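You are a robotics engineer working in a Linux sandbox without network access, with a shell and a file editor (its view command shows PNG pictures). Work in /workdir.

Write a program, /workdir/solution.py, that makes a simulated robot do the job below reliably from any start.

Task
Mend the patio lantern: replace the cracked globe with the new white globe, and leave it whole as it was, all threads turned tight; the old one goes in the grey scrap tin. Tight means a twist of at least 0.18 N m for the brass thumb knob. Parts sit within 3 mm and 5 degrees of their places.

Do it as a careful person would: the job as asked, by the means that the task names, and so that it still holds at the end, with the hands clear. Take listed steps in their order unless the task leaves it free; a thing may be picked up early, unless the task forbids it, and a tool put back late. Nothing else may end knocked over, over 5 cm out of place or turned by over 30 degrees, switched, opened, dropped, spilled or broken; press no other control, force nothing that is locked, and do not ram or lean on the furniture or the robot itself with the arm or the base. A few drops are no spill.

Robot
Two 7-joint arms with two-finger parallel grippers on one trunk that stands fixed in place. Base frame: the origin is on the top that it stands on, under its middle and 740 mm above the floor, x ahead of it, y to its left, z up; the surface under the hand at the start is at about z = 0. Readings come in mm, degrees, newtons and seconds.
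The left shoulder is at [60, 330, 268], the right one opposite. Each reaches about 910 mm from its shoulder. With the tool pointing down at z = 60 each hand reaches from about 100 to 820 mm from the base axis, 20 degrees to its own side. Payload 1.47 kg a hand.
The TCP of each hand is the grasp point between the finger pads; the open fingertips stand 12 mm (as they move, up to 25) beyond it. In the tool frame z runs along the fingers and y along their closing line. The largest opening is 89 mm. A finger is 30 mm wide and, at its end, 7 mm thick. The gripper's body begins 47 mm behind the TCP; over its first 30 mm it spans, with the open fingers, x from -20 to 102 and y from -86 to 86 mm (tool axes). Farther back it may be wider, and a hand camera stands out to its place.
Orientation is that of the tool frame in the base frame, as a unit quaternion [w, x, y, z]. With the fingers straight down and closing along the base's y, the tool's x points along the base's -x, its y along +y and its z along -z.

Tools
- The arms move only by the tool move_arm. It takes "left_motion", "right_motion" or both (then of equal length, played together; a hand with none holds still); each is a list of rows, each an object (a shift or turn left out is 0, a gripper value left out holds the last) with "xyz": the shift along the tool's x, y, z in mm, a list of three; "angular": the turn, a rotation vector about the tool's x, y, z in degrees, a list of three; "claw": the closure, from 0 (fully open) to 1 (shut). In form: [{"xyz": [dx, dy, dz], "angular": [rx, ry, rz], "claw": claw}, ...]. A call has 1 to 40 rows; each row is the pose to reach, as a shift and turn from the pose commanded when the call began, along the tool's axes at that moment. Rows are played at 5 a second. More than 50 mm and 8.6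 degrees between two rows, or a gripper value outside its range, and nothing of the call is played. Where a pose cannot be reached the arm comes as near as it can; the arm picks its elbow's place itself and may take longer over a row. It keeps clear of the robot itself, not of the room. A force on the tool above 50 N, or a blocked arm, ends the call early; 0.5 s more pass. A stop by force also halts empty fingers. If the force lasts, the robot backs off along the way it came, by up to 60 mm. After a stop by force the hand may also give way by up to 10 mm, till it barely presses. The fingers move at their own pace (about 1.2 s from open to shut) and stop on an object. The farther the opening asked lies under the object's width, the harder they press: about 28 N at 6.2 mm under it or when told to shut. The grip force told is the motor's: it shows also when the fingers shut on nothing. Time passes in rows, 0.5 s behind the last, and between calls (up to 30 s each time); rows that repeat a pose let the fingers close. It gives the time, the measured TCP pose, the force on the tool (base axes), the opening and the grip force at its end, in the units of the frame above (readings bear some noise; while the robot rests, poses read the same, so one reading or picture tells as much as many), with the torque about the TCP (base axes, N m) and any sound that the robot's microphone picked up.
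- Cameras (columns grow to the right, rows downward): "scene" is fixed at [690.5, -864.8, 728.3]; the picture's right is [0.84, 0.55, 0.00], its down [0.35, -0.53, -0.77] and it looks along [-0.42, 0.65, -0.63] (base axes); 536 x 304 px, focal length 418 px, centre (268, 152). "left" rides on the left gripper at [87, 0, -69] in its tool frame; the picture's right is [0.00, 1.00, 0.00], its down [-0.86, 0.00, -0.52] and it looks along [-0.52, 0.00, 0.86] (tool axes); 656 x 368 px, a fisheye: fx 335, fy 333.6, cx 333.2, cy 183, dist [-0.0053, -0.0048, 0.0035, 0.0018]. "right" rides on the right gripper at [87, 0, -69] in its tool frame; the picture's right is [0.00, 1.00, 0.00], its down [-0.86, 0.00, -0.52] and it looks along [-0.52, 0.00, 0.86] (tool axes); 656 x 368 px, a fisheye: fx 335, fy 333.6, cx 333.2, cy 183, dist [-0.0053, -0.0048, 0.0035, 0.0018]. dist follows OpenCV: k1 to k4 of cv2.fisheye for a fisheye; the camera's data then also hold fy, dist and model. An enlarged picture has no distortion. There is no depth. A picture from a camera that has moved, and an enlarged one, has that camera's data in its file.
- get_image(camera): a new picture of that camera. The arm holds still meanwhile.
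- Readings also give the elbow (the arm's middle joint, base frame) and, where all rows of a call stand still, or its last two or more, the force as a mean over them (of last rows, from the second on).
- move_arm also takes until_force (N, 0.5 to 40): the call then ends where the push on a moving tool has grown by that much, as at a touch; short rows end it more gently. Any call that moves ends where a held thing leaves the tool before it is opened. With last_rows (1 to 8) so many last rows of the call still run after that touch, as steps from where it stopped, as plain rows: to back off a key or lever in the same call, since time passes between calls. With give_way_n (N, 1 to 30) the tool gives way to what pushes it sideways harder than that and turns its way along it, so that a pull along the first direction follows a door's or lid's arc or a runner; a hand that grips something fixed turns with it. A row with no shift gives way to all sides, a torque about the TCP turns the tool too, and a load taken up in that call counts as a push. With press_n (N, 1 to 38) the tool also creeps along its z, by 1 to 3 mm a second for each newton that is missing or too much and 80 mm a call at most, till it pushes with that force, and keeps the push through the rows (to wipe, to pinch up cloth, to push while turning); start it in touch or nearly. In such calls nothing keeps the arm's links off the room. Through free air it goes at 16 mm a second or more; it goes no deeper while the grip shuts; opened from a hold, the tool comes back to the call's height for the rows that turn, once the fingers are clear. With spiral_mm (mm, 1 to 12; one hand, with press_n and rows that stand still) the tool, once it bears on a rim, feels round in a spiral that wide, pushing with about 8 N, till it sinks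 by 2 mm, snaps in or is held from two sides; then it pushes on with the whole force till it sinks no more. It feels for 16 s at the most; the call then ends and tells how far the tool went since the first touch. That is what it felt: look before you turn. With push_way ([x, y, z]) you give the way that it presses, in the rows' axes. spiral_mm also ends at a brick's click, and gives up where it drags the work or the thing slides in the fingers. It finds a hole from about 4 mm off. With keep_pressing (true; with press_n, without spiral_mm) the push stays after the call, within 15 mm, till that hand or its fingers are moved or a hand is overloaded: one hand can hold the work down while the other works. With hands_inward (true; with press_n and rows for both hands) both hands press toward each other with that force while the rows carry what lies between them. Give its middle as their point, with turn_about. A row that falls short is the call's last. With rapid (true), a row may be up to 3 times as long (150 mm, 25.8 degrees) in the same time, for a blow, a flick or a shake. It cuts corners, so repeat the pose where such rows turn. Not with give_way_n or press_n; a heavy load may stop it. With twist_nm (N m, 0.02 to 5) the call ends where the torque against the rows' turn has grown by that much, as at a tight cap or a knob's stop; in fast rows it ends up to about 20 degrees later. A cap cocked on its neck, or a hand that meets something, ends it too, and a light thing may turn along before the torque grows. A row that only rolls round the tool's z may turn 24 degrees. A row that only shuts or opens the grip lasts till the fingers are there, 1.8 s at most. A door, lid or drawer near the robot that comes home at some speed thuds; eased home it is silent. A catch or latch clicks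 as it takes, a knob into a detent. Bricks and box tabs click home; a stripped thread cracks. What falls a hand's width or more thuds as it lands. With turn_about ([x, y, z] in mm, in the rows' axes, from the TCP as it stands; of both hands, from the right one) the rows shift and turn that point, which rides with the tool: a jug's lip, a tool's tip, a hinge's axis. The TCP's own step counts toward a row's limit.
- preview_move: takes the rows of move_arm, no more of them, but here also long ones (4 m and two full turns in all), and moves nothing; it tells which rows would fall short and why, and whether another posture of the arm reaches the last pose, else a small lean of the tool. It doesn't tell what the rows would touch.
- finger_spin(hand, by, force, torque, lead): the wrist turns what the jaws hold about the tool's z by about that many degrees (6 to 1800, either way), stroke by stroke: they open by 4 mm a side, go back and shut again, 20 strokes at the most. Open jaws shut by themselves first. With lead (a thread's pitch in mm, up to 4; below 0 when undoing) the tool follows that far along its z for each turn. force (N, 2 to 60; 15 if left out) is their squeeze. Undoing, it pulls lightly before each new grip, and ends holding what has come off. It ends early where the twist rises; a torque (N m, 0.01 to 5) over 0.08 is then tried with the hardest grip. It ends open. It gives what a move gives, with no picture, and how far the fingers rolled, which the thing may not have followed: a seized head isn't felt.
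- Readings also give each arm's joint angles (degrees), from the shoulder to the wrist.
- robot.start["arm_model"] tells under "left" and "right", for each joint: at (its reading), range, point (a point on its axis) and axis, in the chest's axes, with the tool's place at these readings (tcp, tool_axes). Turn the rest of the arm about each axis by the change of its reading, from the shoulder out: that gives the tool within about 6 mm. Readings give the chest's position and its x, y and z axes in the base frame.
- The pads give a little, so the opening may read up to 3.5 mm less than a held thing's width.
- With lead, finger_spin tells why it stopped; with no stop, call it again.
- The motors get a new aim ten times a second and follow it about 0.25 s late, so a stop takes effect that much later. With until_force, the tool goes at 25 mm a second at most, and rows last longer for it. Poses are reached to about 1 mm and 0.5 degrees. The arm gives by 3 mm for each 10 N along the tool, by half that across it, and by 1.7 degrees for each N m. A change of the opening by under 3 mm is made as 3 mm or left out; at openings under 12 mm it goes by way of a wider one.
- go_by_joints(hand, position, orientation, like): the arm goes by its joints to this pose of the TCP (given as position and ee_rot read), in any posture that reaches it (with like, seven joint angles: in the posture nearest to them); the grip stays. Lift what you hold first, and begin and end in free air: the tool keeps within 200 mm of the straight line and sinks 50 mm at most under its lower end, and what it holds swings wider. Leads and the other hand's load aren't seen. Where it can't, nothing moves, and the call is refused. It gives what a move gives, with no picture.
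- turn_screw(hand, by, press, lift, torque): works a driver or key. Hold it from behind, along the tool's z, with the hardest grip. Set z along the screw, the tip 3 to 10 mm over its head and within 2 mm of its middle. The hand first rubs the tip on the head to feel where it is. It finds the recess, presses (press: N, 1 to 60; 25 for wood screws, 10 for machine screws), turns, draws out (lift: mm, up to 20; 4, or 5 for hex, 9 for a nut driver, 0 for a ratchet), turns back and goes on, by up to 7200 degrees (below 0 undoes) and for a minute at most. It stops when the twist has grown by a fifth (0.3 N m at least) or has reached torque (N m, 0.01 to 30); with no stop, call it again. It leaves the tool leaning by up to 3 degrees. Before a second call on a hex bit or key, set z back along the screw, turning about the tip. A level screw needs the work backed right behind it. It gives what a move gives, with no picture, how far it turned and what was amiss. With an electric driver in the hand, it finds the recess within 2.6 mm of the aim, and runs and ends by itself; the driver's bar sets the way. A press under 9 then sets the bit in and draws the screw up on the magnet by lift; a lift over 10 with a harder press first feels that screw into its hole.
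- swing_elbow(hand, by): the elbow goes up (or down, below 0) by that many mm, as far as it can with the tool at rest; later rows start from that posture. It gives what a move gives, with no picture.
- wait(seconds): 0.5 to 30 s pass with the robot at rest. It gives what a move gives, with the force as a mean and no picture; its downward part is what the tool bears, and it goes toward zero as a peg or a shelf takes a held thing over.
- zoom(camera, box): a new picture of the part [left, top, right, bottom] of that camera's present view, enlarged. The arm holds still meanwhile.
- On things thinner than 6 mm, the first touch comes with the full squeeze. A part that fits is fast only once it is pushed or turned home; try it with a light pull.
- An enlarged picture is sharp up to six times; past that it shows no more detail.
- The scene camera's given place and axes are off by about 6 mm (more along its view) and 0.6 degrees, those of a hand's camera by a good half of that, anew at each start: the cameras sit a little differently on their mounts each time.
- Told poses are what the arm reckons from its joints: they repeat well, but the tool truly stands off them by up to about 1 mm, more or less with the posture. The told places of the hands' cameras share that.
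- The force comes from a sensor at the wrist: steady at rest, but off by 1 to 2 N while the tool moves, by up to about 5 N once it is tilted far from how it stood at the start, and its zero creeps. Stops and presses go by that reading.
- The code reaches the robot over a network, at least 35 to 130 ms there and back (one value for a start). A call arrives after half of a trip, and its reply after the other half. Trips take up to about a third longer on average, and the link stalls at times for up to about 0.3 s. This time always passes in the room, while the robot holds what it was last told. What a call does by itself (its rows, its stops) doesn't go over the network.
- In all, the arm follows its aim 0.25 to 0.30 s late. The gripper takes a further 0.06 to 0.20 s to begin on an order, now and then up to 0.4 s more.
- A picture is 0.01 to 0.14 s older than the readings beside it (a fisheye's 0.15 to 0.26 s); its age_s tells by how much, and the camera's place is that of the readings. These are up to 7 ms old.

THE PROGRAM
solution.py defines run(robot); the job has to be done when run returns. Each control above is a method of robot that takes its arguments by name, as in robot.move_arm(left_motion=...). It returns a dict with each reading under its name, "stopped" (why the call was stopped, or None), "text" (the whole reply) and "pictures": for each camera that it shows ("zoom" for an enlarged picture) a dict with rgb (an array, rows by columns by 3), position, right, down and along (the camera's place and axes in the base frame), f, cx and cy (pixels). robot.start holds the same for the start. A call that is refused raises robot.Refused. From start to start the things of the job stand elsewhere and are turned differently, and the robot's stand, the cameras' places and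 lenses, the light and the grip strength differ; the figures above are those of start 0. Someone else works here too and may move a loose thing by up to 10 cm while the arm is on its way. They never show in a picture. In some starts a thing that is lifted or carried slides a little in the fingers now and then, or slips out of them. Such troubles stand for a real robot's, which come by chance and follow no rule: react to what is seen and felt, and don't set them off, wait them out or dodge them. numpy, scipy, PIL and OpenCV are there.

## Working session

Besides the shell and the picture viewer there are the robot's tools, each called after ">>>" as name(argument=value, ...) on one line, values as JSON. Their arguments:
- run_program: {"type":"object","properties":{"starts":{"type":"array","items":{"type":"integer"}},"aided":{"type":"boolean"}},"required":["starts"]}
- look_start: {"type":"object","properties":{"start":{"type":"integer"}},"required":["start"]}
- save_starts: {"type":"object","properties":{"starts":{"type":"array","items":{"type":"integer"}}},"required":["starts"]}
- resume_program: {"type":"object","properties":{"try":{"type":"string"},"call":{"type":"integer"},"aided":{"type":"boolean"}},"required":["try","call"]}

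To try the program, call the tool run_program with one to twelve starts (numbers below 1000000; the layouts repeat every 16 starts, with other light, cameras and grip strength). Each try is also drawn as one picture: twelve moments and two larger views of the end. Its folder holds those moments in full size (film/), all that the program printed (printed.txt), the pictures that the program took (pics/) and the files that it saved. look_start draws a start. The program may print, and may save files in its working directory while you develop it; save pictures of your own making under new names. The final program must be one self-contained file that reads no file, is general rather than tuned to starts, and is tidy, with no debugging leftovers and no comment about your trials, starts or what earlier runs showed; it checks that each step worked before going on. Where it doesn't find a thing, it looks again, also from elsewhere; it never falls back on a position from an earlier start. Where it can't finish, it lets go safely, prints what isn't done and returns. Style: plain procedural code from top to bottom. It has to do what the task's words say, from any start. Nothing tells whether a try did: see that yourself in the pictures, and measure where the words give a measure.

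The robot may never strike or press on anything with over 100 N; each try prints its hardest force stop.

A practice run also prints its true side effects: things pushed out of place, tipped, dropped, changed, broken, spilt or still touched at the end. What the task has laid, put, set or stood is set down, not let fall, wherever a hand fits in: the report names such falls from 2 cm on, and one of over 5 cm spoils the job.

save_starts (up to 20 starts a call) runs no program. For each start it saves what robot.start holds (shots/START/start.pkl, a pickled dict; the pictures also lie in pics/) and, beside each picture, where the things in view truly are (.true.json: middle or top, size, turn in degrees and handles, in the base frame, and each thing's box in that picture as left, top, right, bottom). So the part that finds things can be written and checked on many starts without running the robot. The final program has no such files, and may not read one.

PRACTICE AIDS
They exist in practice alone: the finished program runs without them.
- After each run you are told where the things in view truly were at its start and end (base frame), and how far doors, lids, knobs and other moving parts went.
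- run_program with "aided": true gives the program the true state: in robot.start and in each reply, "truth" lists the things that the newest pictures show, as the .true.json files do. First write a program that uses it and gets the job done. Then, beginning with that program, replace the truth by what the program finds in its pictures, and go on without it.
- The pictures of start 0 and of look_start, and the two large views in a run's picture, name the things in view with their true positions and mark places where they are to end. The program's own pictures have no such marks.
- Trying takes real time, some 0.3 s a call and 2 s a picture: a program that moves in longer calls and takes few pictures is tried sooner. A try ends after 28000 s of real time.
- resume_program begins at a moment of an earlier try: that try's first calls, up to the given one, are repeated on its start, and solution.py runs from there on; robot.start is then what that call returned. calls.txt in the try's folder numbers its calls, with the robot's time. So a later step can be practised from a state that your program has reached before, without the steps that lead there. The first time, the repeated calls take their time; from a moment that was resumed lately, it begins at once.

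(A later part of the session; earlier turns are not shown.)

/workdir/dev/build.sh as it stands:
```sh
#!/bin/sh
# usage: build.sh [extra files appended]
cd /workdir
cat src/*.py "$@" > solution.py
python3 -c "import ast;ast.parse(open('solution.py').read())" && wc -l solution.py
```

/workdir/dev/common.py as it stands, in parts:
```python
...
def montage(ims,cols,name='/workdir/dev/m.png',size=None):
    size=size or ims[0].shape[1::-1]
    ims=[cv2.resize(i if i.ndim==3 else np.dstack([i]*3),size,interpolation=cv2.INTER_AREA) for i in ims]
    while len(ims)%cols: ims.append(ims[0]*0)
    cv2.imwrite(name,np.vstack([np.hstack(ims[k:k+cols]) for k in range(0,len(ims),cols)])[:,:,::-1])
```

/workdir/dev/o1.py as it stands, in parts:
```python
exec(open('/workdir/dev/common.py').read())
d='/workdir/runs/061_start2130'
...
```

>>> run_program(starts=[6012,6013,6014,6015,41207,77441,150338,262147,390004,512345,708910,864206])

```text
start 6012: the program ran to its end; ended at 626 s after 391 calls; force stops 0; side effects: none; picture: runs/065_start6012/film.png
truly, at the start (base frame, mm): lantern base middle [283.0, -207.0, 74.0], turned -145.0 degrees; new white globe middle [39.0, 97.0, 35.0], turned -170.0 degrees; wire guard middle [283.0, -207.0, 82.0], turned -145.0 degrees; lantern hood middle [283.0, -207.0, 131.0], turned -145.0 degrees; brass thumb knob middle [283.0, -207.0, 151.0], turned -145.0 degrees; cracked globe middle [283.0, -207.0, 79.0], turned -145.0 degrees; lantern scrap top [370.0, 350.0, 4.0], turned -90.0 degrees; lantern leaflet middle [585.0, 64.0, 133.0], turned -94.0 degrees
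truly, at the end (base frame, mm): lantern base middle [277.0, -209.0, 74.0], turned -138.0 degrees; new white globe middle [278.0, -209.0, 79.0], turned -101.0 degrees; wire guard middle [278.0, -209.0, 82.0], turned -138.0 degrees; lantern hood middle [278.0, -209.0, 131.0], turned -114.0 degrees; brass thumb knob middle [277.0, -209.0, 151.0], turned -50.0 degrees; cracked globe middle [369.0, 350.0, 39.0], turned -10.0 degrees; lantern scrap top [370.0, 350.0, 4.0], turned -90.0 degrees
done: the lantern is whole with its new globe, and the cracked one is in the tin

start 6013: the program ran to its end; ended at 812 s after 481 calls; force stops 0; side effects: none; picture: runs/065_start6013/film.png
truly, at the start (base frame, mm): lantern base middle [166.0, -141.0, 74.0], turned 141.0 degrees; new white globe middle [34.0, -210.0, 35.0], turned 62.0 degrees; wire guard middle [166.0, -141.0, 82.0], turned 141.0 degrees; lantern hood middle [166.0, -141.0, 131.0], turned 141.0 degrees; brass thumb knob middle [166.0, -141.0, 151.0], turned 141.0 degrees; cracked globe middle [166.0, -141.0, 79.0], turned 141.0 degrees; lantern scrap top [370.0, 150.0, 4.0], turned -90.0 degrees
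truly, at the end (base frame, mm): lantern base middle [157.0, -148.0, 74.0], turned 141.0 degrees; new white globe middle [157.0, -147.0, 79.0], turned 71.0 degrees; wire guard middle [157.0, -147.0, 82.0], turned 137.0 degrees; lantern hood middle [157.0, -147.0, 131.0], turned 167.0 degrees; brass thumb knob middle [157.0, -148.0, 151.0], turned -176.0 degrees; cracked globe middle [370.0, 149.0, 39.0], turned 133.0 degrees; lantern scrap top [370.0, 150.0, 4.0], turned -90.0 degrees
trying again: the knob slipped out
done: the lantern is whole with its new globe, and the cracked one is in the tin

start 6014: the program ran to its end; ended at 569 s after 374 calls; force stops 0; side effects: none; picture: runs/065_start6014/film.png
truly, at the start (base frame, mm): lantern base middle [536.0, 217.0, 74.0], turned 82.0 degrees; new white globe middle [402.0, -103.0, 35.0], turned -41.0 degrees; wire guard middle [536.0, 217.0, 82.0], turned 82.0 degrees; lantern hood middle [536.0, 217.0, 131.0], turned 82.0 degrees; brass thumb knob middle [536.0, 217.0, 151.0], turned 82.0 degrees; cracked globe middle [536.0, 217.0, 79.0], turned 82.0 degrees; lantern scrap top [800.0, -20.0, 4.0], turned 180.0 degrees
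truly, at the end (base frame, mm): lantern base middle [531.0, 216.0, 74.0], turned 85.0 degrees; new white globe middle [530.0, 215.0, 79.0], turned 0.0 degrees; wire guard middle [531.0, 215.0, 82.0], turned 86.0 degrees; lantern hood middle [531.0, 216.0, 131.0], turned 93.0 degrees; brass thumb knob middle [531.0, 216.0, 151.0], turned -143.0 degrees; cracked globe middle [800.0, -18.0, 39.0], turned 101.0 degrees; lantern scrap top [800.0, -20.0, 4.0], turned 180.0 degrees
done: the lantern is whole with its new globe, and the cracked one is in the tin

start 6015: the program ran to its end; ended at 661 s after 400 calls; force stops 0; side effects: none; picture: runs/065_start6015/film.png
truly, at the start (base frame, mm): lantern base middle [737.0, -170.0, 74.0], turned -124.0 degrees; new white globe middle [615.0, -108.0, 35.0], turned 54.0 degrees; wire guard middle [737.0, -170.0, 82.0], turned -124.0 degrees; lantern hood middle [737.0, -170.0, 131.0], turned -124.0 degrees; brass thumb knob middle [737.0, -170.0, 151.0], turned -124.0 degrees; cracked globe middle [737.0, -170.0, 79.0], turned -124.0 degrees; lantern scrap top [300.0, 20.0, 4.0], turned 0.0 degrees; grey scrap tin middle [300.0, 20.0, 15.0], turned 0.0 degrees; lantern leaflet middle [530.0, 279.0, 133.0], turned -20.0 degrees
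truly, at the end (base frame, mm): lantern base middle [740.0, -169.0, 74.0], turned -130.0 degrees; new white globe middle [741.0, -169.0, 79.0], turned 42.0 degrees; wire guard middle [741.0, -170.0, 82.0], turned -129.0 degrees; lantern hood middle [740.0, -169.0, 131.0], turned -115.0 degrees; brass thumb knob middle [740.0, -169.0, 151.0], turned -98.0 degrees; cracked globe middle [300.0, 20.0, 39.0], turned -82.0 degrees; lantern scrap top [300.0, 20.0, 4.0], turned 0.0 degrees
trying again: the knob has slid in the fingers
done: the lantern is whole with its new globe, and the cracked one is in the tin

start 41207: the program ran to its end; ended at 606 s after 373 calls; force stops 0; side effects: none; picture: runs/065_start41207/film.png
truly, at the start (base frame, mm): lantern base middle [437.0, 253.0, 74.0], turned 43.0 degrees; new white globe middle [337.0, 26.0, 35.0], turned 20.0 degrees; wire guard middle [437.0, 253.0, 82.0], turned 43.0 degrees; lantern hood middle [437.0, 253.0, 131.0], turned 43.0 degrees; brass thumb knob middle [437.0, 253.0, 151.0], turned 43.0 degrees; cracked globe middle [437.0, 253.0, 79.0], turned 43.0 degrees; lantern scrap top [800.0, -20.0, 4.0], turned 180.0 degrees
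truly, at the end (base frame, mm): lantern base middle [426.0, 257.0, 74.0], turned 46.0 degrees; new white globe middle [427.0, 257.0, 79.0], turned 56.0 degrees; wire guard middle [428.0, 257.0, 82.0], turned 45.0 degrees; lantern hood middle [427.0, 257.0, 131.0], turned 79.0 degrees; brass thumb knob middle [426.0, 257.0, 151.0], turned -179.0 degrees; cracked globe middle [801.0, -20.0, 39.0], turned 76.0 degrees; lantern scrap top [800.0, -20.0, 4.0], turned 180.0 degrees
done: the lantern is whole with its new globe, and the cracked one is in the tin

start 77441: the program ran to its end; ended at 608 s after 395 calls; force stops 0; side effects: none; picture: runs/065_start77441/film.png
truly, at the start (base frame, mm): lantern base middle [686.0, -191.0, 74.0], turned -82.0 degrees; new white globe middle [798.0, 72.0, 35.0], turned 34.0 degrees; wire guard middle [686.0, -191.0, 82.0], turned -82.0 degrees; lantern hood middle [686.0, -191.0, 131.0], turned -82.0 degrees; brass thumb knob middle [686.0, -191.0, 151.0], turned -82.0 degrees; cracked globe middle [686.0, -191.0, 79.0], turned -82.0 degrees; lantern scrap top [300.0, 20.0, 4.0], turned 0.0 degrees; grey scrap tin middle [300.0, 20.0, 15.0], turned 0.0 degrees
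truly, at the end (base frame, mm): lantern base middle [684.0, -187.0, 74.0], turned -81.0 degrees; new white globe middle [685.0, -187.0, 79.0], turned -14.0 degrees; wire guard middle [685.0, -187.0, 82.0], turned -86.0 degrees; lantern hood middle [684.0, -187.0, 131.0], turned -61.0 degrees; brass thumb knob middle [684.0, -187.0, 151.0], turned -35.0 degrees; cracked globe middle [301.0, 24.0, 39.0], turned -36.0 degrees; lantern scrap top [300.0, 20.0, 4.0], turned 0.0 degrees
trying again: the guard slipped out
done: the lantern is whole with its new globe, and the cracked one is in the tin

start 150338: the program ran to its end; ended at 668 s after 405 calls; force stops 0; side effects: none; picture: runs/065_start150338/film.png
truly, at the start (base frame, mm): lantern base middle [473.0, 282.0, 74.0], turned 80.0 degrees; new white globe middle [546.0, 124.0, 35.0], turned -10.0 degrees; wire guard middle [473.0, 282.0, 82.0], turned 80.0 degrees; lantern hood middle [473.0, 282.0, 131.0], turned 80.0 degrees; brass thumb knob middle [473.0, 282.0, 151.0], turned 80.0 degrees; cracked globe middle [473.0, 282.0, 79.0], turned 80.0 degrees; lantern scrap top [800.0, -20.0, 4.0], turned 180.0 degrees
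truly, at the end (base frame, mm): lantern base middle [468.0, 283.0, 74.0], turned 98.0 degrees; new white globe middle [468.0, 284.0, 79.0], turned 17.0 degrees; wire guard middle [469.0, 283.0, 82.0], turned 112.0 degrees; lantern hood middle [468.0, 284.0, 131.0], turned 113.0 degrees; brass thumb knob middle [468.0, 283.0, 151.0], turned 166.0 degrees; cracked globe middle [800.0, -21.0, 39.0], turned 113.0 degrees; lantern scrap top [800.0, -20.0, 4.0], turned 180.0 degrees
trying again: the knob slipped out
trying again: the hood slipped out
done: the lantern is whole with its new globe, and the cracked one is in the tin

start 262147: the program ran to its end; ended at 664 s after 387 calls; force stops 0; side effects: none; picture: runs/065_start262147/film.png
truly, at the start (base frame, mm): lantern base middle [172.0, -136.0, 74.0], turned -130.0 degrees; new white globe middle [408.0, -148.0, 35.0], turned -77.0 degrees; wire guard middle [172.0, -136.0, 82.0], turned -130.0 degrees; lantern hood middle [172.0, -136.0, 131.0], turned -130.0 degrees; brass thumb knob middle [172.0, -136.0, 151.0], turned -130.0 degrees; cracked globe middle [172.0, -136.0, 79.0], turned -130.0 degrees; lantern scrap top [370.0, 250.0, 4.0], turned -90.0 degrees; lantern leaflet middle [591.0, -60.0, 133.0], turned -94.0 degrees; grey scrap tin middle [370.0, 250.0, 15.0], turned -90.0 degrees
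truly, at the end (base frame, mm): lantern base middle [168.0, -129.0, 74.0], turned -129.0 degrees; new white globe middle [168.0, -129.0, 79.0], turned -97.0 degrees; wire guard middle [169.0, -130.0, 82.0], turned 100.0 degrees; lantern hood middle [168.0, -129.0, 131.0], turned -112.0 degrees; brass thumb knob middle [168.0, -129.0, 151.0], turned -74.0 degrees; cracked globe middle [371.0, 252.0, 39.0], turned -71.0 degrees; lantern scrap top [370.0, 250.0, 4.0], turned -90.0 degrees
trying again: the guard slipped out
done: the lantern is whole with its new globe, and the cracked one is in the tin

start 390004: the program ran to its end; ended at 561 s after 372 calls; force stops 0; side effects: none; picture: runs/065_start390004/film.png
truly, at the start (base frame, mm): lantern base middle [555.0, -119.0, 74.0], turned -107.0 degrees; new white globe middle [662.0, -231.0, 35.0], turned 7.0 degrees; wire guard middle [555.0, -119.0, 82.0], turned -107.0 degrees; lantern hood middle [555.0, -119.0, 131.0], turned -107.0 degrees; brass thumb knob middle [555.0, -119.0, 151.0], turned -107.0 degrees; cracked globe middle [555.0, -119.0, 79.0], turned -107.0 degrees; lantern scrap top [200.0, 20.0, 4.0], turned 0.0 degrees; grey scrap tin middle [200.0, 20.0, 15.0], turned 0.0 degrees; lantern leaflet middle [360.0, 325.0, 133.0], turned 12.0 degrees
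truly, at the end (base frame, mm): lantern base middle [548.0, -122.0, 74.0], turned -104.0 degrees; new white globe middle [548.0, -122.0, 79.0], turned 23.0 degrees; wire guard middle [549.0, -122.0, 82.0], turned -104.0 degrees; lantern hood middle [547.0, -122.0, 131.0], turned -98.0 degrees; brass thumb knob middle [548.0, -122.0, 151.0], turned -54.0 degrees; cracked globe middle [199.0, 23.0, 39.0], turned -61.0 degrees; lantern scrap top [200.0, 20.0, 4.0], turned 0.0 degrees
done: the lantern is whole with its new globe, and the cracked one is in the tin

start 512345: the program ran to its end; ended at 644 s after 381 calls; force stops 0; side effects: none; picture: runs/065_start512345/film.png
truly, at the start (base frame, mm): lantern base middle [568.0, -305.0, 74.0], turned -63.0 degrees; new white globe middle [726.0, -52.0, 35.0], turned 1.0 degrees; wire guard middle [568.0, -305.0, 82.0], turned -63.0 degrees; lantern hood middle [568.0, -305.0, 131.0], turned -63.0 degrees; brass thumb knob middle [568.0, -305.0, 151.0], turned -63.0 degrees; cracked globe middle [568.0, -305.0, 79.0], turned -63.0 degrees; lantern scrap top [300.0, 20.0, 4.0], turned 0.0 degrees; grey scrap tin middle [300.0, 20.0, 15.0], turned 0.0 degrees; lantern leaflet middle [432.0, 325.0, 133.0], turned -11.0 degrees
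truly, at the end (base frame, mm): lantern base middle [563.0, -304.0, 74.0], turned -65.0 degrees; new white globe middle [563.0, -304.0, 79.0], turned -20.0 degrees; wire guard middle [563.0, -303.0, 82.0], turned -42.0 degrees; lantern hood middle [563.0, -304.0, 131.0], turned -37.0 degrees; brass thumb knob middle [563.0, -304.0, 151.0], turned 18.0 degrees; cracked globe middle [299.0, 22.0, 39.0], turned -13.0 degrees; lantern scrap top [300.0, 20.0, 4.0], turned 0.0 degrees
trying again: the guard is not where it was
done: the lantern is whole with its new globe, and the cracked one is in the tin

start 708910: the program ran to its end; ended at 3543 s after 1483 calls; force stops 0; side effects: lantern knob on the floor; picture: runs/065_start708910/film.png
truly, at the start (base frame, mm): lantern base middle [536.0, 217.0, 74.0], turned 82.0 degrees; new white globe middle [402.0, -103.0, 35.0], turned -41.0 degrees; wire guard middle [536.0, 217.0, 82.0], turned 82.0 degrees; lantern hood middle [536.0, 217.0, 131.0], turned 82.0 degrees; brass thumb knob middle [536.0, 217.0, 151.0], turned 82.0 degrees; cracked globe middle [536.0, 217.0, 79.0], turned 82.0 degrees; lantern scrap top [800.0, -20.0, 4.0], turned 180.0 degrees; lantern leaflet middle [680.0, -275.0, 133.0], turned -171.0 degrees
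truly, at the end (base frame, mm): lantern base middle [537.0, 221.0, 74.0], turned 82.0 degrees; new white globe middle [402.0, -103.0, 35.0], turned -41.0 degrees; wire guard middle [538.0, 221.0, 82.0], turned 82.0 degrees; lantern hood middle [538.0, 221.0, 131.0], turned 109.0 degrees; cracked globe middle [538.0, 221.0, 79.0], turned 82.0 degrees; lantern scrap top [807.0, -22.0, 4.0], turned -178.0 degrees
trying again: the knob slipped out
trying again: the fingers missed the knob
trying again: the fingers met something beside the knob
trying again: the fingers met something beside the knob
trying again: the fingers met something beside the knob
trying again: the fingers met something beside the knob
trying again: the fingers met something beside the knob
trying again: the fingers met something beside the knob
stopped: could not find the knob again. Not done: unscrew the knob; take off the hood; take off the guard; put the cracked globe in the tin; put on the new globe; put on the guard; put on the hood; tighten the knob

start 864206: the program ran to its end; ended at 596 s after 383 calls; force stops 0; side effects: none; picture: runs/065_start864206/film.png
truly, at the start (base frame, mm): lantern base middle [536.0, 217.0, 74.0], turned 82.0 degrees; new white globe middle [402.0, -103.0, 35.0], turned -41.0 degrees; wire guard middle [536.0, 217.0, 82.0], turned 82.0 degrees; lantern hood middle [536.0, 217.0, 131.0], turned 82.0 degrees; brass thumb knob middle [536.0, 217.0, 151.0], turned 82.0 degrees; cracked globe middle [536.0, 217.0, 79.0], turned 82.0 degrees; lantern scrap top [800.0, -20.0, 4.0], turned 180.0 degrees
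truly, at the end (base frame, mm): lantern base middle [531.0, 221.0, 74.0], turned 79.0 degrees; new white globe middle [531.0, 221.0, 79.0], turned -6.0 degrees; wire guard middle [532.0, 220.0, 82.0], turned 84.0 degrees; lantern hood middle [531.0, 221.0, 131.0], turned 89.0 degrees; brass thumb knob middle [531.0, 221.0, 151.0], turned 127.0 degrees; cracked globe middle [801.0, -22.0, 39.0], turned 103.0 degrees; lantern scrap top [800.0, -20.0, 4.0], turned 180.0 degrees
trying again: the hood slipped out
done: the lantern is whole with its new globe, and the cracked one is in the tin
```

View /workdir/runs/065_start708910/film.png

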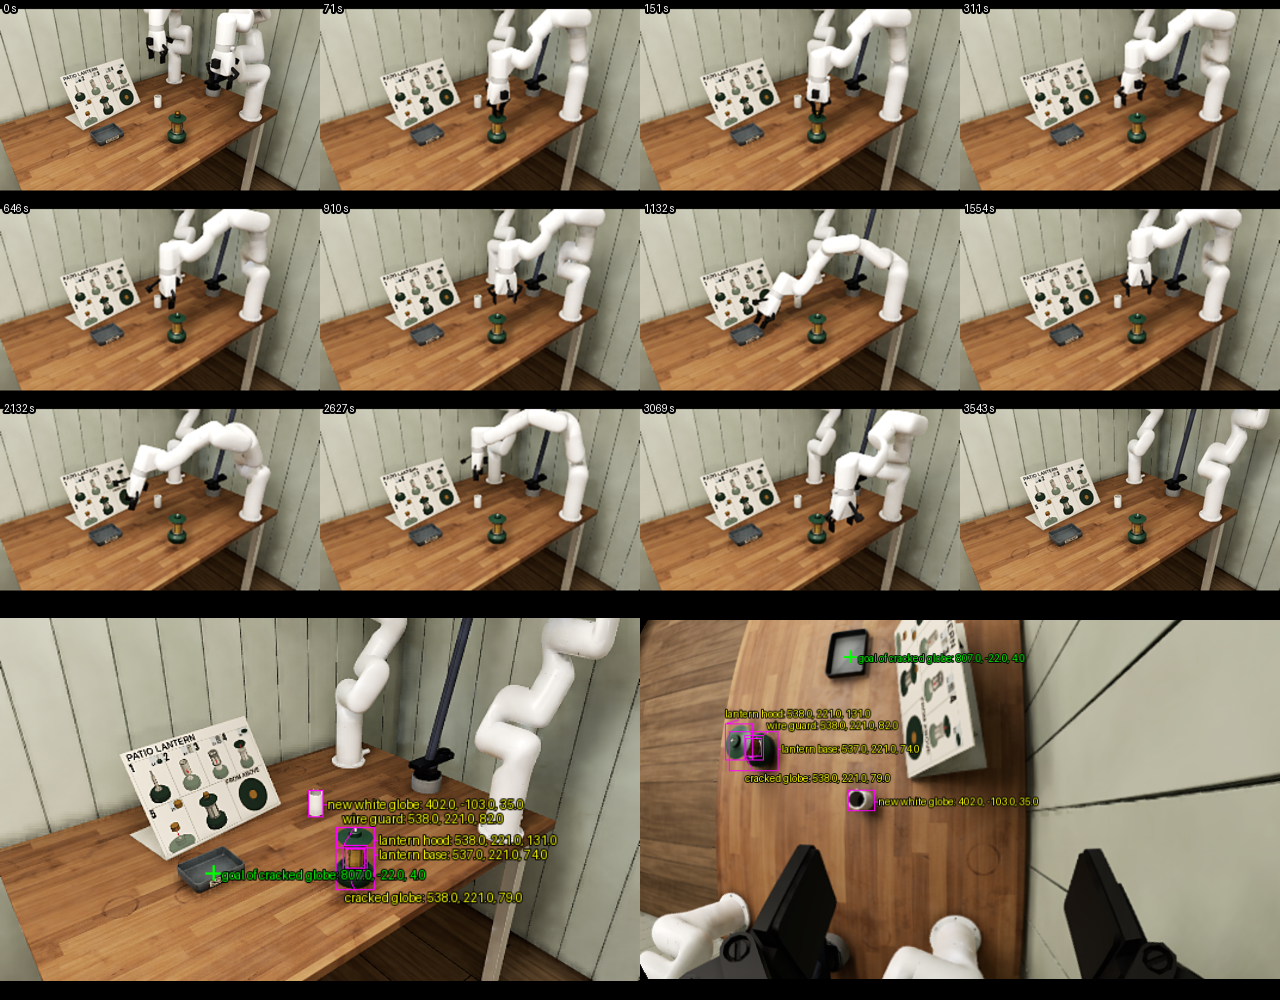

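```bash
cd /workdir; cp solution.py bak/solution_065.py; ls runs/065_start708910/pics | wc -l; ls runs/065_start708910/pics | sed -n 1,140p | tr '\n' ' '; sed -n 120,215p runs/065_start708910/calls.txt | cut -c1-150
```

```text
1208
000_left.json 000_left.png 000_right.json 000_right.png 000_scene.json 000_scene.png 005_left.json 005_left.png 008_left.json 008_left.png 010_left.json 010_left.png 014_right.json 014_right.png 016_right.json 016_right.png 019_right.json 019_right.png 023_zoom.json 023_zoom.png 026_zoom.json 026_zoom.png 030_zoom.json 030_zoom.png 034_zoom.json 034_zoom.png 065_zoom.json 065_zoom.png 083_zoom.json 083_zoom.png 1003_zoom.json 1003_zoom.png 1005_left.json 1005_left.png 1007_left.json 1007_left.png 1009_left.json 1009_left.png 1011_zoom.json 1011_zoom.png 1013_zoom.json 1013_zoom.png 1015_zoom.json 1015_zoom.png 1017_zoom.json 1017_zoom.png 1019_zoom.json 1019_zoom.png 1021_zoom.json 1021_zoom.png 1023_zoom.json 1023_zoom.png 1025_zoom.json 1025_zoom.png 1027_zoom.json 1027_zoom.png 1029_left.json 1029_left.png 1031_left.json 1031_left.png 1033_left.json 1033_left.png 1035_zoom.json 1035_zoom.png 1038_zoom.json 1038_zoom.png 103_zoom.json 103_zoom.png 1040_zoom.json 1040_zoom.png 1042_zoom.json 1042_zoom.png 1044_zoom.json 1044_zoom.png 1046_zoom.json 1046_zoom.png 1048_zoom.json 1048_zoom.png 1050_zoom.json 1050_zoom.png 1052_zoom.json 1052_zoom.png 1054_left.json 1054_left.png 1056_left.json 1056_left.png 1058_left.json 1058_left.png 1060_zoom.json 1060_zoom.png 1062_zoom.json 1062_zoom.png 1064_zoom.json 1064_zoom.png 1066_zoom.json 1066_zoom.png 1068_zoom.json 1068_zoom.png 1070_zoom.json 1070_zoom.png 1072_zoom.json 1072_zoom.png 1074_zoom.json 1074_zoom.png 1076_zoom.json 1076_zoom.png 1080_left.json 1080_left.png 1082_left.json 1082_left.png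 1086_left.json 1086_left.png 1088_zoom.json 1088_zoom.png 1091_zoom.json 1091_zoom.png 1095_zoom.json 1095_zoom.png 1097_zoom.json 1097_zoom.png 1099_zoom.json 1099_zoom.png 1101_zoom.json 1101_zoom.png 1105_zoom.json 1105_zoom.png 1107_zoom.json 1107_zoom.png 1110_zoom.json 1110_zoom.png 1112_left.json 1112_left.png 1114_left.json 1114_left.png 1116_left.json 1116_left.png 1118_zoom.json 1118_zoom.png 1120_zoom.json 1120_zoom.png 120 176.5 s move_arm
121 177.7 s move_arm
122 178.5 s move_arm
123 180.1 s move_arm
124 180.9 s move_arm
125 184.0 s move_arm
126 184.0 s zoom
127 185.7 s move_arm
128 187.3 s move_arm
129 188.3 s move_arm
130 192.5 s move_arm
131 193.9 s move_arm
132 195.6 s move_arm
133 197.4 s go_by_joints
134 198.7 s go_by_joints
135 199.9 s go_by_joints
136 201.3 s go_by_joints
137 202.6 s move_arm
138 204.2 s move_arm
139 205.2 s move_arm
140 206.2 s move_arm
141 209.2 s move_arm
142 209.3 s get_image
143 213.4 s move_arm
144 213.5 s get_image
145 217.7 s move_arm
146 217.7 s get_image
147 224.6 s move_arm
148 224.7 s zoom
149 228.9 s move_arm
150 228.9 s zoom
151 233.1 s move_arm
152 233.2 s zoom
153 239.4 s move_arm
154 239.5 s zoom
155 243.7 s move_arm
156 243.8 s zoom
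157 248.0 s move_arm
158 248.0 s zoom
159 255.3 s move_arm
160 255.3 s zoom
161 259.5 s move_arm
162 259.6 s zoom
163 263.8 s move_arm
164 263.9 s zoom
165 270.4 s move_arm
166 270.5 s get_image
167 274.6 s move_arm
168 274.7 s get_image
169 278.9 s move_arm
170 278.9 s get_image
171 286.0 s move_arm
172 286.1 s zoom
173 290.3 s move_arm
174 290.3 s zoom
175 294.5 s move_arm
176 294.6 s zoom
177 302.2 s move_arm
178 302.3 s zoom
179 306.5 s move_arm
180 306.6 s zoom
181 310.8 s move_arm
182 310.8 s zoom
183 317.5 s move_arm
184 317.6 s zoom
185 321.8 s move_arm
186 321.8 s zoom
187 326.0 s move_arm
188 326.1 s zoom
189 334.3 s move_arm
190 334.3 s get_image
191 338.5 s move_arm
192 338.6 s get_image
193 342.8 s move_arm
194 342.8 s get_image
195 350.2 s move_arm
196 350.2 s zoom
197 354.4 s move_arm
198 354.5 s zoom
199 358.7 s move_arm
200 358.7 s zoom
201 365.6 s move_arm
202 365.7 s zoom
203 369.9 s move_arm
204 370.0 s zoom
205 374.2 s move_arm
206 374.2 s zoom
207 383.1 s move_arm
208 383.1 s zoom
209 387.3 s move_arm
210 387.4 s zoom
211 391.6 s move_arm
212 391.6 s zoom
213 398.9 s move_arm
214 400.3 s go_by_joints
215 400.3 s get_image
```

```bash
cd /workdir; cat > dev/o2.py <<'EOF'
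exec(open('/workdir/dev/common.py').read())
import json
d='/workdir/runs/065_start708910/pics/'
ims=[cv2.imread(d+n+'.png')[:,:,::-1] for n in ('142_left','144_left','146_left')]+[cv2.imread(d+'126_zoom.png')[:,:,::-1]]
montage(ims,2,size=(656,368))
for n in ('126_zoom','142_left','144_left','146_left'): print(n, open(d+n+'.json').read()[:300].replace('\n',' '))
EOF
python3 dev/o2.py; awk '$4=="move_arm"{c++; if(c==1)s=$1} $4!="move_arm"{if(c>=4)print s,$1,$2,c; c=0}' runs/065_start708910/calls.txt | tr '\n' ';'; ls runs/065_start708910/film
```

```text
28 52 76.3 24;53 67 97.9 14;68 83 121.1 15;84 98 142.9 14;99 113 164.4 14;114 126 184.0 12;127 133 197.4 6;137 142 209.3 5;322 332 704.7 10;496 501 1145.4 5;623 630 1467.4 7;663 668 1546.0 5;801 806 1878.0 5;825 831 1942.9 6;864 870 2027.5 6;00_0s.png
01_71s.png
02_151s.png
03_311s.png
04_646s.png
05_910s.png
06_1132s.png
07_1554s.png
08_2132s.png
09_2627s.png
10_3069s.png
11_3543s.png[ WARN:0@0.337] global loadsave.cpp:275 findDecoder imread_('/workdir/runs/065_start708910/pics/142_left.png'): can't open/read file: check file path/integrity
Traceback (most recent call last):
  File "/workdir/dev/o2.py", line 4, in <module>
    ims=[cv2.imread(d+n+'.png')[:,:,::-1] for n in ('142_left','144_left','146_left')]+[cv2.imread(d+'126_zoom.png')[:,:,::-1]]
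         ~~~~~~~~~~~~~~~~~~~~~~^^^^^^^^^^
TypeError: 'NoneType' object is not subscriptable
```

View /workdir/dev/m.png

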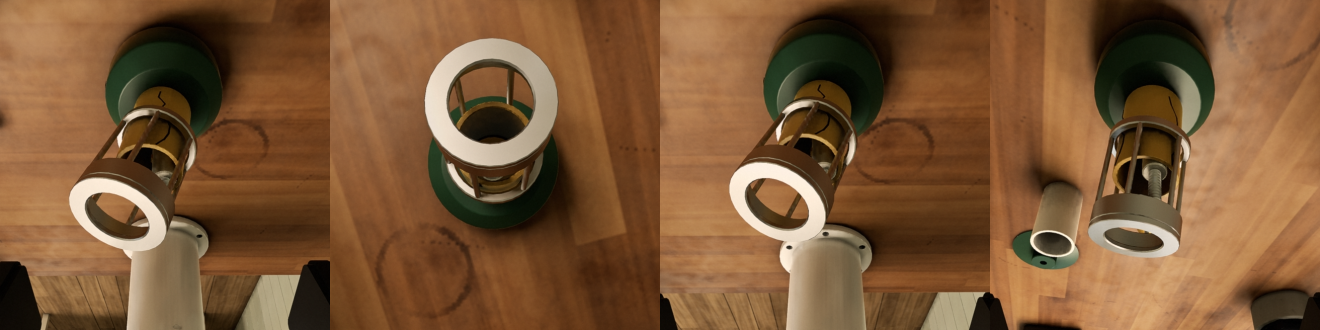

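```bash
cd /workdir; ls runs/065_start708910/pics | grep png | sort -n | awk -F_ '$1>100 && $1<170 || $1>305 && $1<335 || $1>480 && $1<505' | tr '\n' ' '; cat runs/065_start708910/pics/$(ls runs/065_start708910/pics | grep json | sort -n | sed -n 25p)
```

```text
103_zoom.png 121_zoom.png 138_zoom.png 153_zoom.png 306_zoom.png 308_zoom.png 310_zoom.png 312_zoom.png 314_zoom.png 316_zoom.png 319_left.png 321_left.png 323_left.png 325_zoom.png 327_zoom.png 329_zoom.png 332_zoom.png 334_zoom.png 483_left.png 486_left.png 489_left.png 491_zoom.png 493_zoom.png 495_zoom.png 498_zoom.png 500_zoom.png 503_zoom.png {"position": [524.7, 296.1, 265.4], "right": [0.8715, -0.4903, 0.0028], "down": [-0.4204, -0.7443, 0.5188], "along": [-0.2523, -0.4533, -0.8549], "f": 2068.0, "cx": 328.8, "cy": 790.7, "age_s": 0.246}
```

```bash
cd /workdir; cat > dev/o2.py <<'EOF'
exec(open('/workdir/dev/common.py').read())
import json
d='/workdir/runs/065_start708910/'
P=sorted([f for f in os.listdir(d+'pics') if f.endswith('png') and not f.startswith('000')],key=lambda f:int(f.split('_')[0]))
K=[int(l.split()[0]) for l in open(d+'calls.txt') if l.split()[-1] in('zoom','get_image')]
print(len(P),len(K)); M=dict(zip(K,P)); print([(k,M[k]) for k in K if 100<k<150])
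def im(k): return cv2.imread(d+'pics/'+M[k])[:,:,::-1]
def pad(i): 
    s=368/i.shape[0]; i=cv2.resize(i,None,fx=s,fy=s); o=np.zeros((368,656,3),np.uint8); o[:,:i.shape[1]]=i[:368,:656]; return o
if __name__=='__main__':
    ks=[k for k in K if k>=int(sys.argv[1])][:int(sys.argv[2])]; print(ks)
    montage([pad(im(k)) for k in ks],2)
EOF
python3 dev/o2.py 126 4
```

```text
601 601
[(113, '138_zoom.png'), (126, '153_zoom.png'), (142, '171_left.png'), (144, '173_left.png'), (146, '176_left.png'), (148, '178_zoom.png')]
[126, 142, 144, 146]
```

View /workdir/dev/m.png

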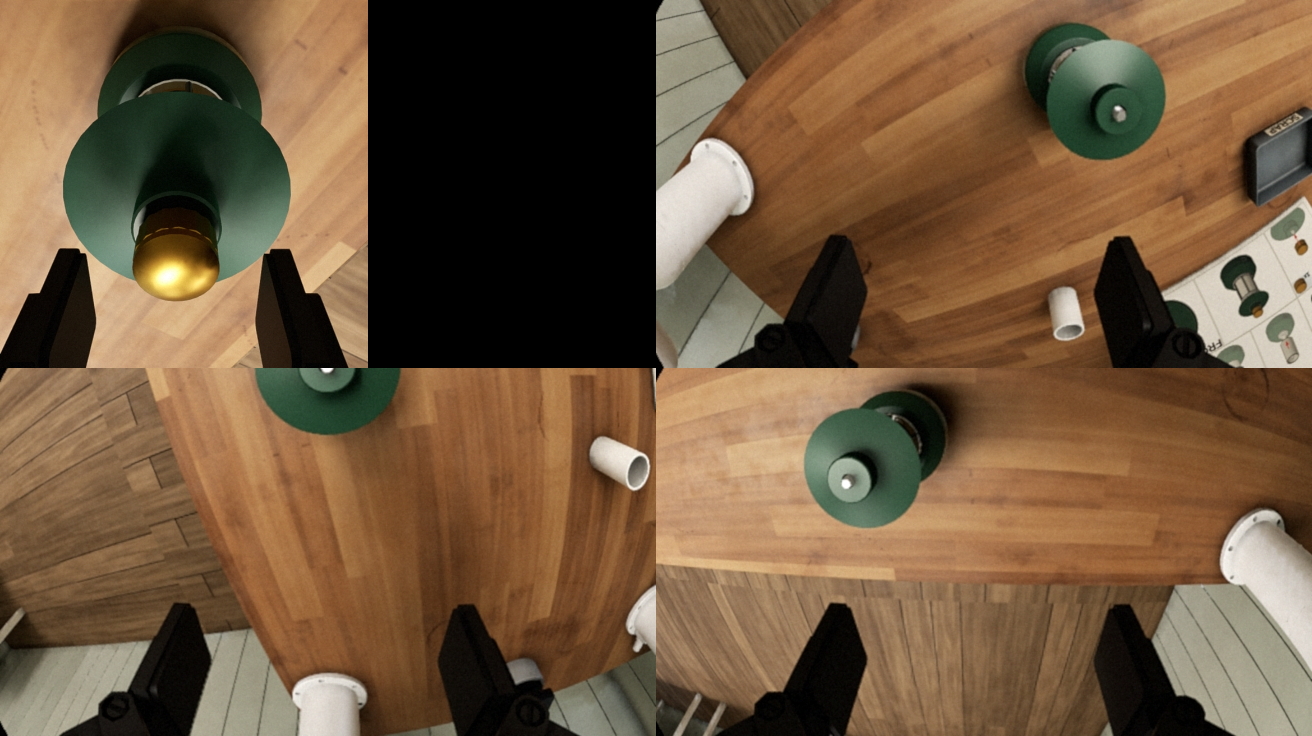

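```bash
cd /workdir; cat > dev/o3.py <<'EOF'
import sys; sys.argv=sys.argv[:1]; __name__='x'
exec(open('/workdir/dev/o2.py').read())
ims=[]
for c in (322,496,623,663,801,825,864):
    ks=[k for k in K if k<c][-3:]; print(c,ks,[M[k] for k in ks]); ims+= [im(k) for k in ks]
montage(ims,6,size=(220,220))
EOF
python3 dev/o3.py; printf 'def run(robot):\n    print(robot.start["left_position"])\n    robot.wait(seconds=1)\n' > solution.py
```

```text
601 601
[(113, '138_zoom.png'), (126, '153_zoom.png'), (142, '171_left.png'), (144, '173_left.png'), (146, '176_left.png'), (148, '178_zoom.png')]
322 [317, 319, 321] ['365_zoom.png', '367_zoom.png', '369_zoom.png']
496 [488, 490, 492] ['545_zoom.png', '547_zoom.png', '549_zoom.png']
623 [616, 618, 620] ['678_zoom.png', '680_zoom.png', '682_zoom.png']
663 [655, 657, 659] ['718_zoom.png', '720_zoom.png', '722_zoom.png']
801 [792, 794, 797] ['859_zoom.png', '861_zoom.png', '864_zoom.png']
825 [820, 822, 824] ['887_zoom.png', '889_zoom.png', '892_zoom.png']
864 [857, 859, 861] ['925_zoom.png', '927_zoom.png', '929_zoom.png']
```

>>> resume_program(try="runs/065_start708910", call=140)

```text
start 708910: the program ran to its end; ended at 208 s after 1 calls; force stops 0; side effects: lantern knob on the floor; picture: runs/066_start708910/film.png
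truly, at the start (base frame, mm): lantern base middle [536.0, 217.0, 74.0], turned 82.0 degrees; new white globe middle [402.0, -103.0, 35.0], turned -41.0 degrees; wire guard middle [536.0, 217.0, 82.0], turned 82.0 degrees; lantern hood middle [536.0, 217.0, 131.0], turned 82.0 degrees; brass thumb knob middle [536.0, 217.0, 151.0], turned 82.0 degrees; cracked globe middle [536.0, 217.0, 79.0], turned 82.0 degrees; lantern scrap top [800.0, -20.0, 4.0], turned 180.0 degrees; lantern leaflet middle [680.0, -275.0, 133.0], turned -171.0 degrees
truly, at the end (base frame, mm): lantern base middle [535.0, 216.0, 74.0], turned 82.0 degrees; new white globe middle [402.0, -103.0, 35.0], turned -41.0 degrees; wire guard middle [535.0, 216.0, 82.0], turned 82.0 degrees; lantern hood middle [536.0, 216.0, 131.0], turned 110.0 degrees; brass thumb knob middle [111.0, 365.0, -727.0], turned -161.0 degrees; cracked globe middle [535.0, 216.0, 79.0], turned 82.0 degrees; lantern scrap top [800.0, -20.0, 4.0], turned 180.0 degrees
[450.0, 236.5, 192.8]
```

```bash
cd /workdir; sh dev/build.sh; cmp solution.py bak/solution_065.py && echo restored
```

```text
1927 solution.py
restored
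```

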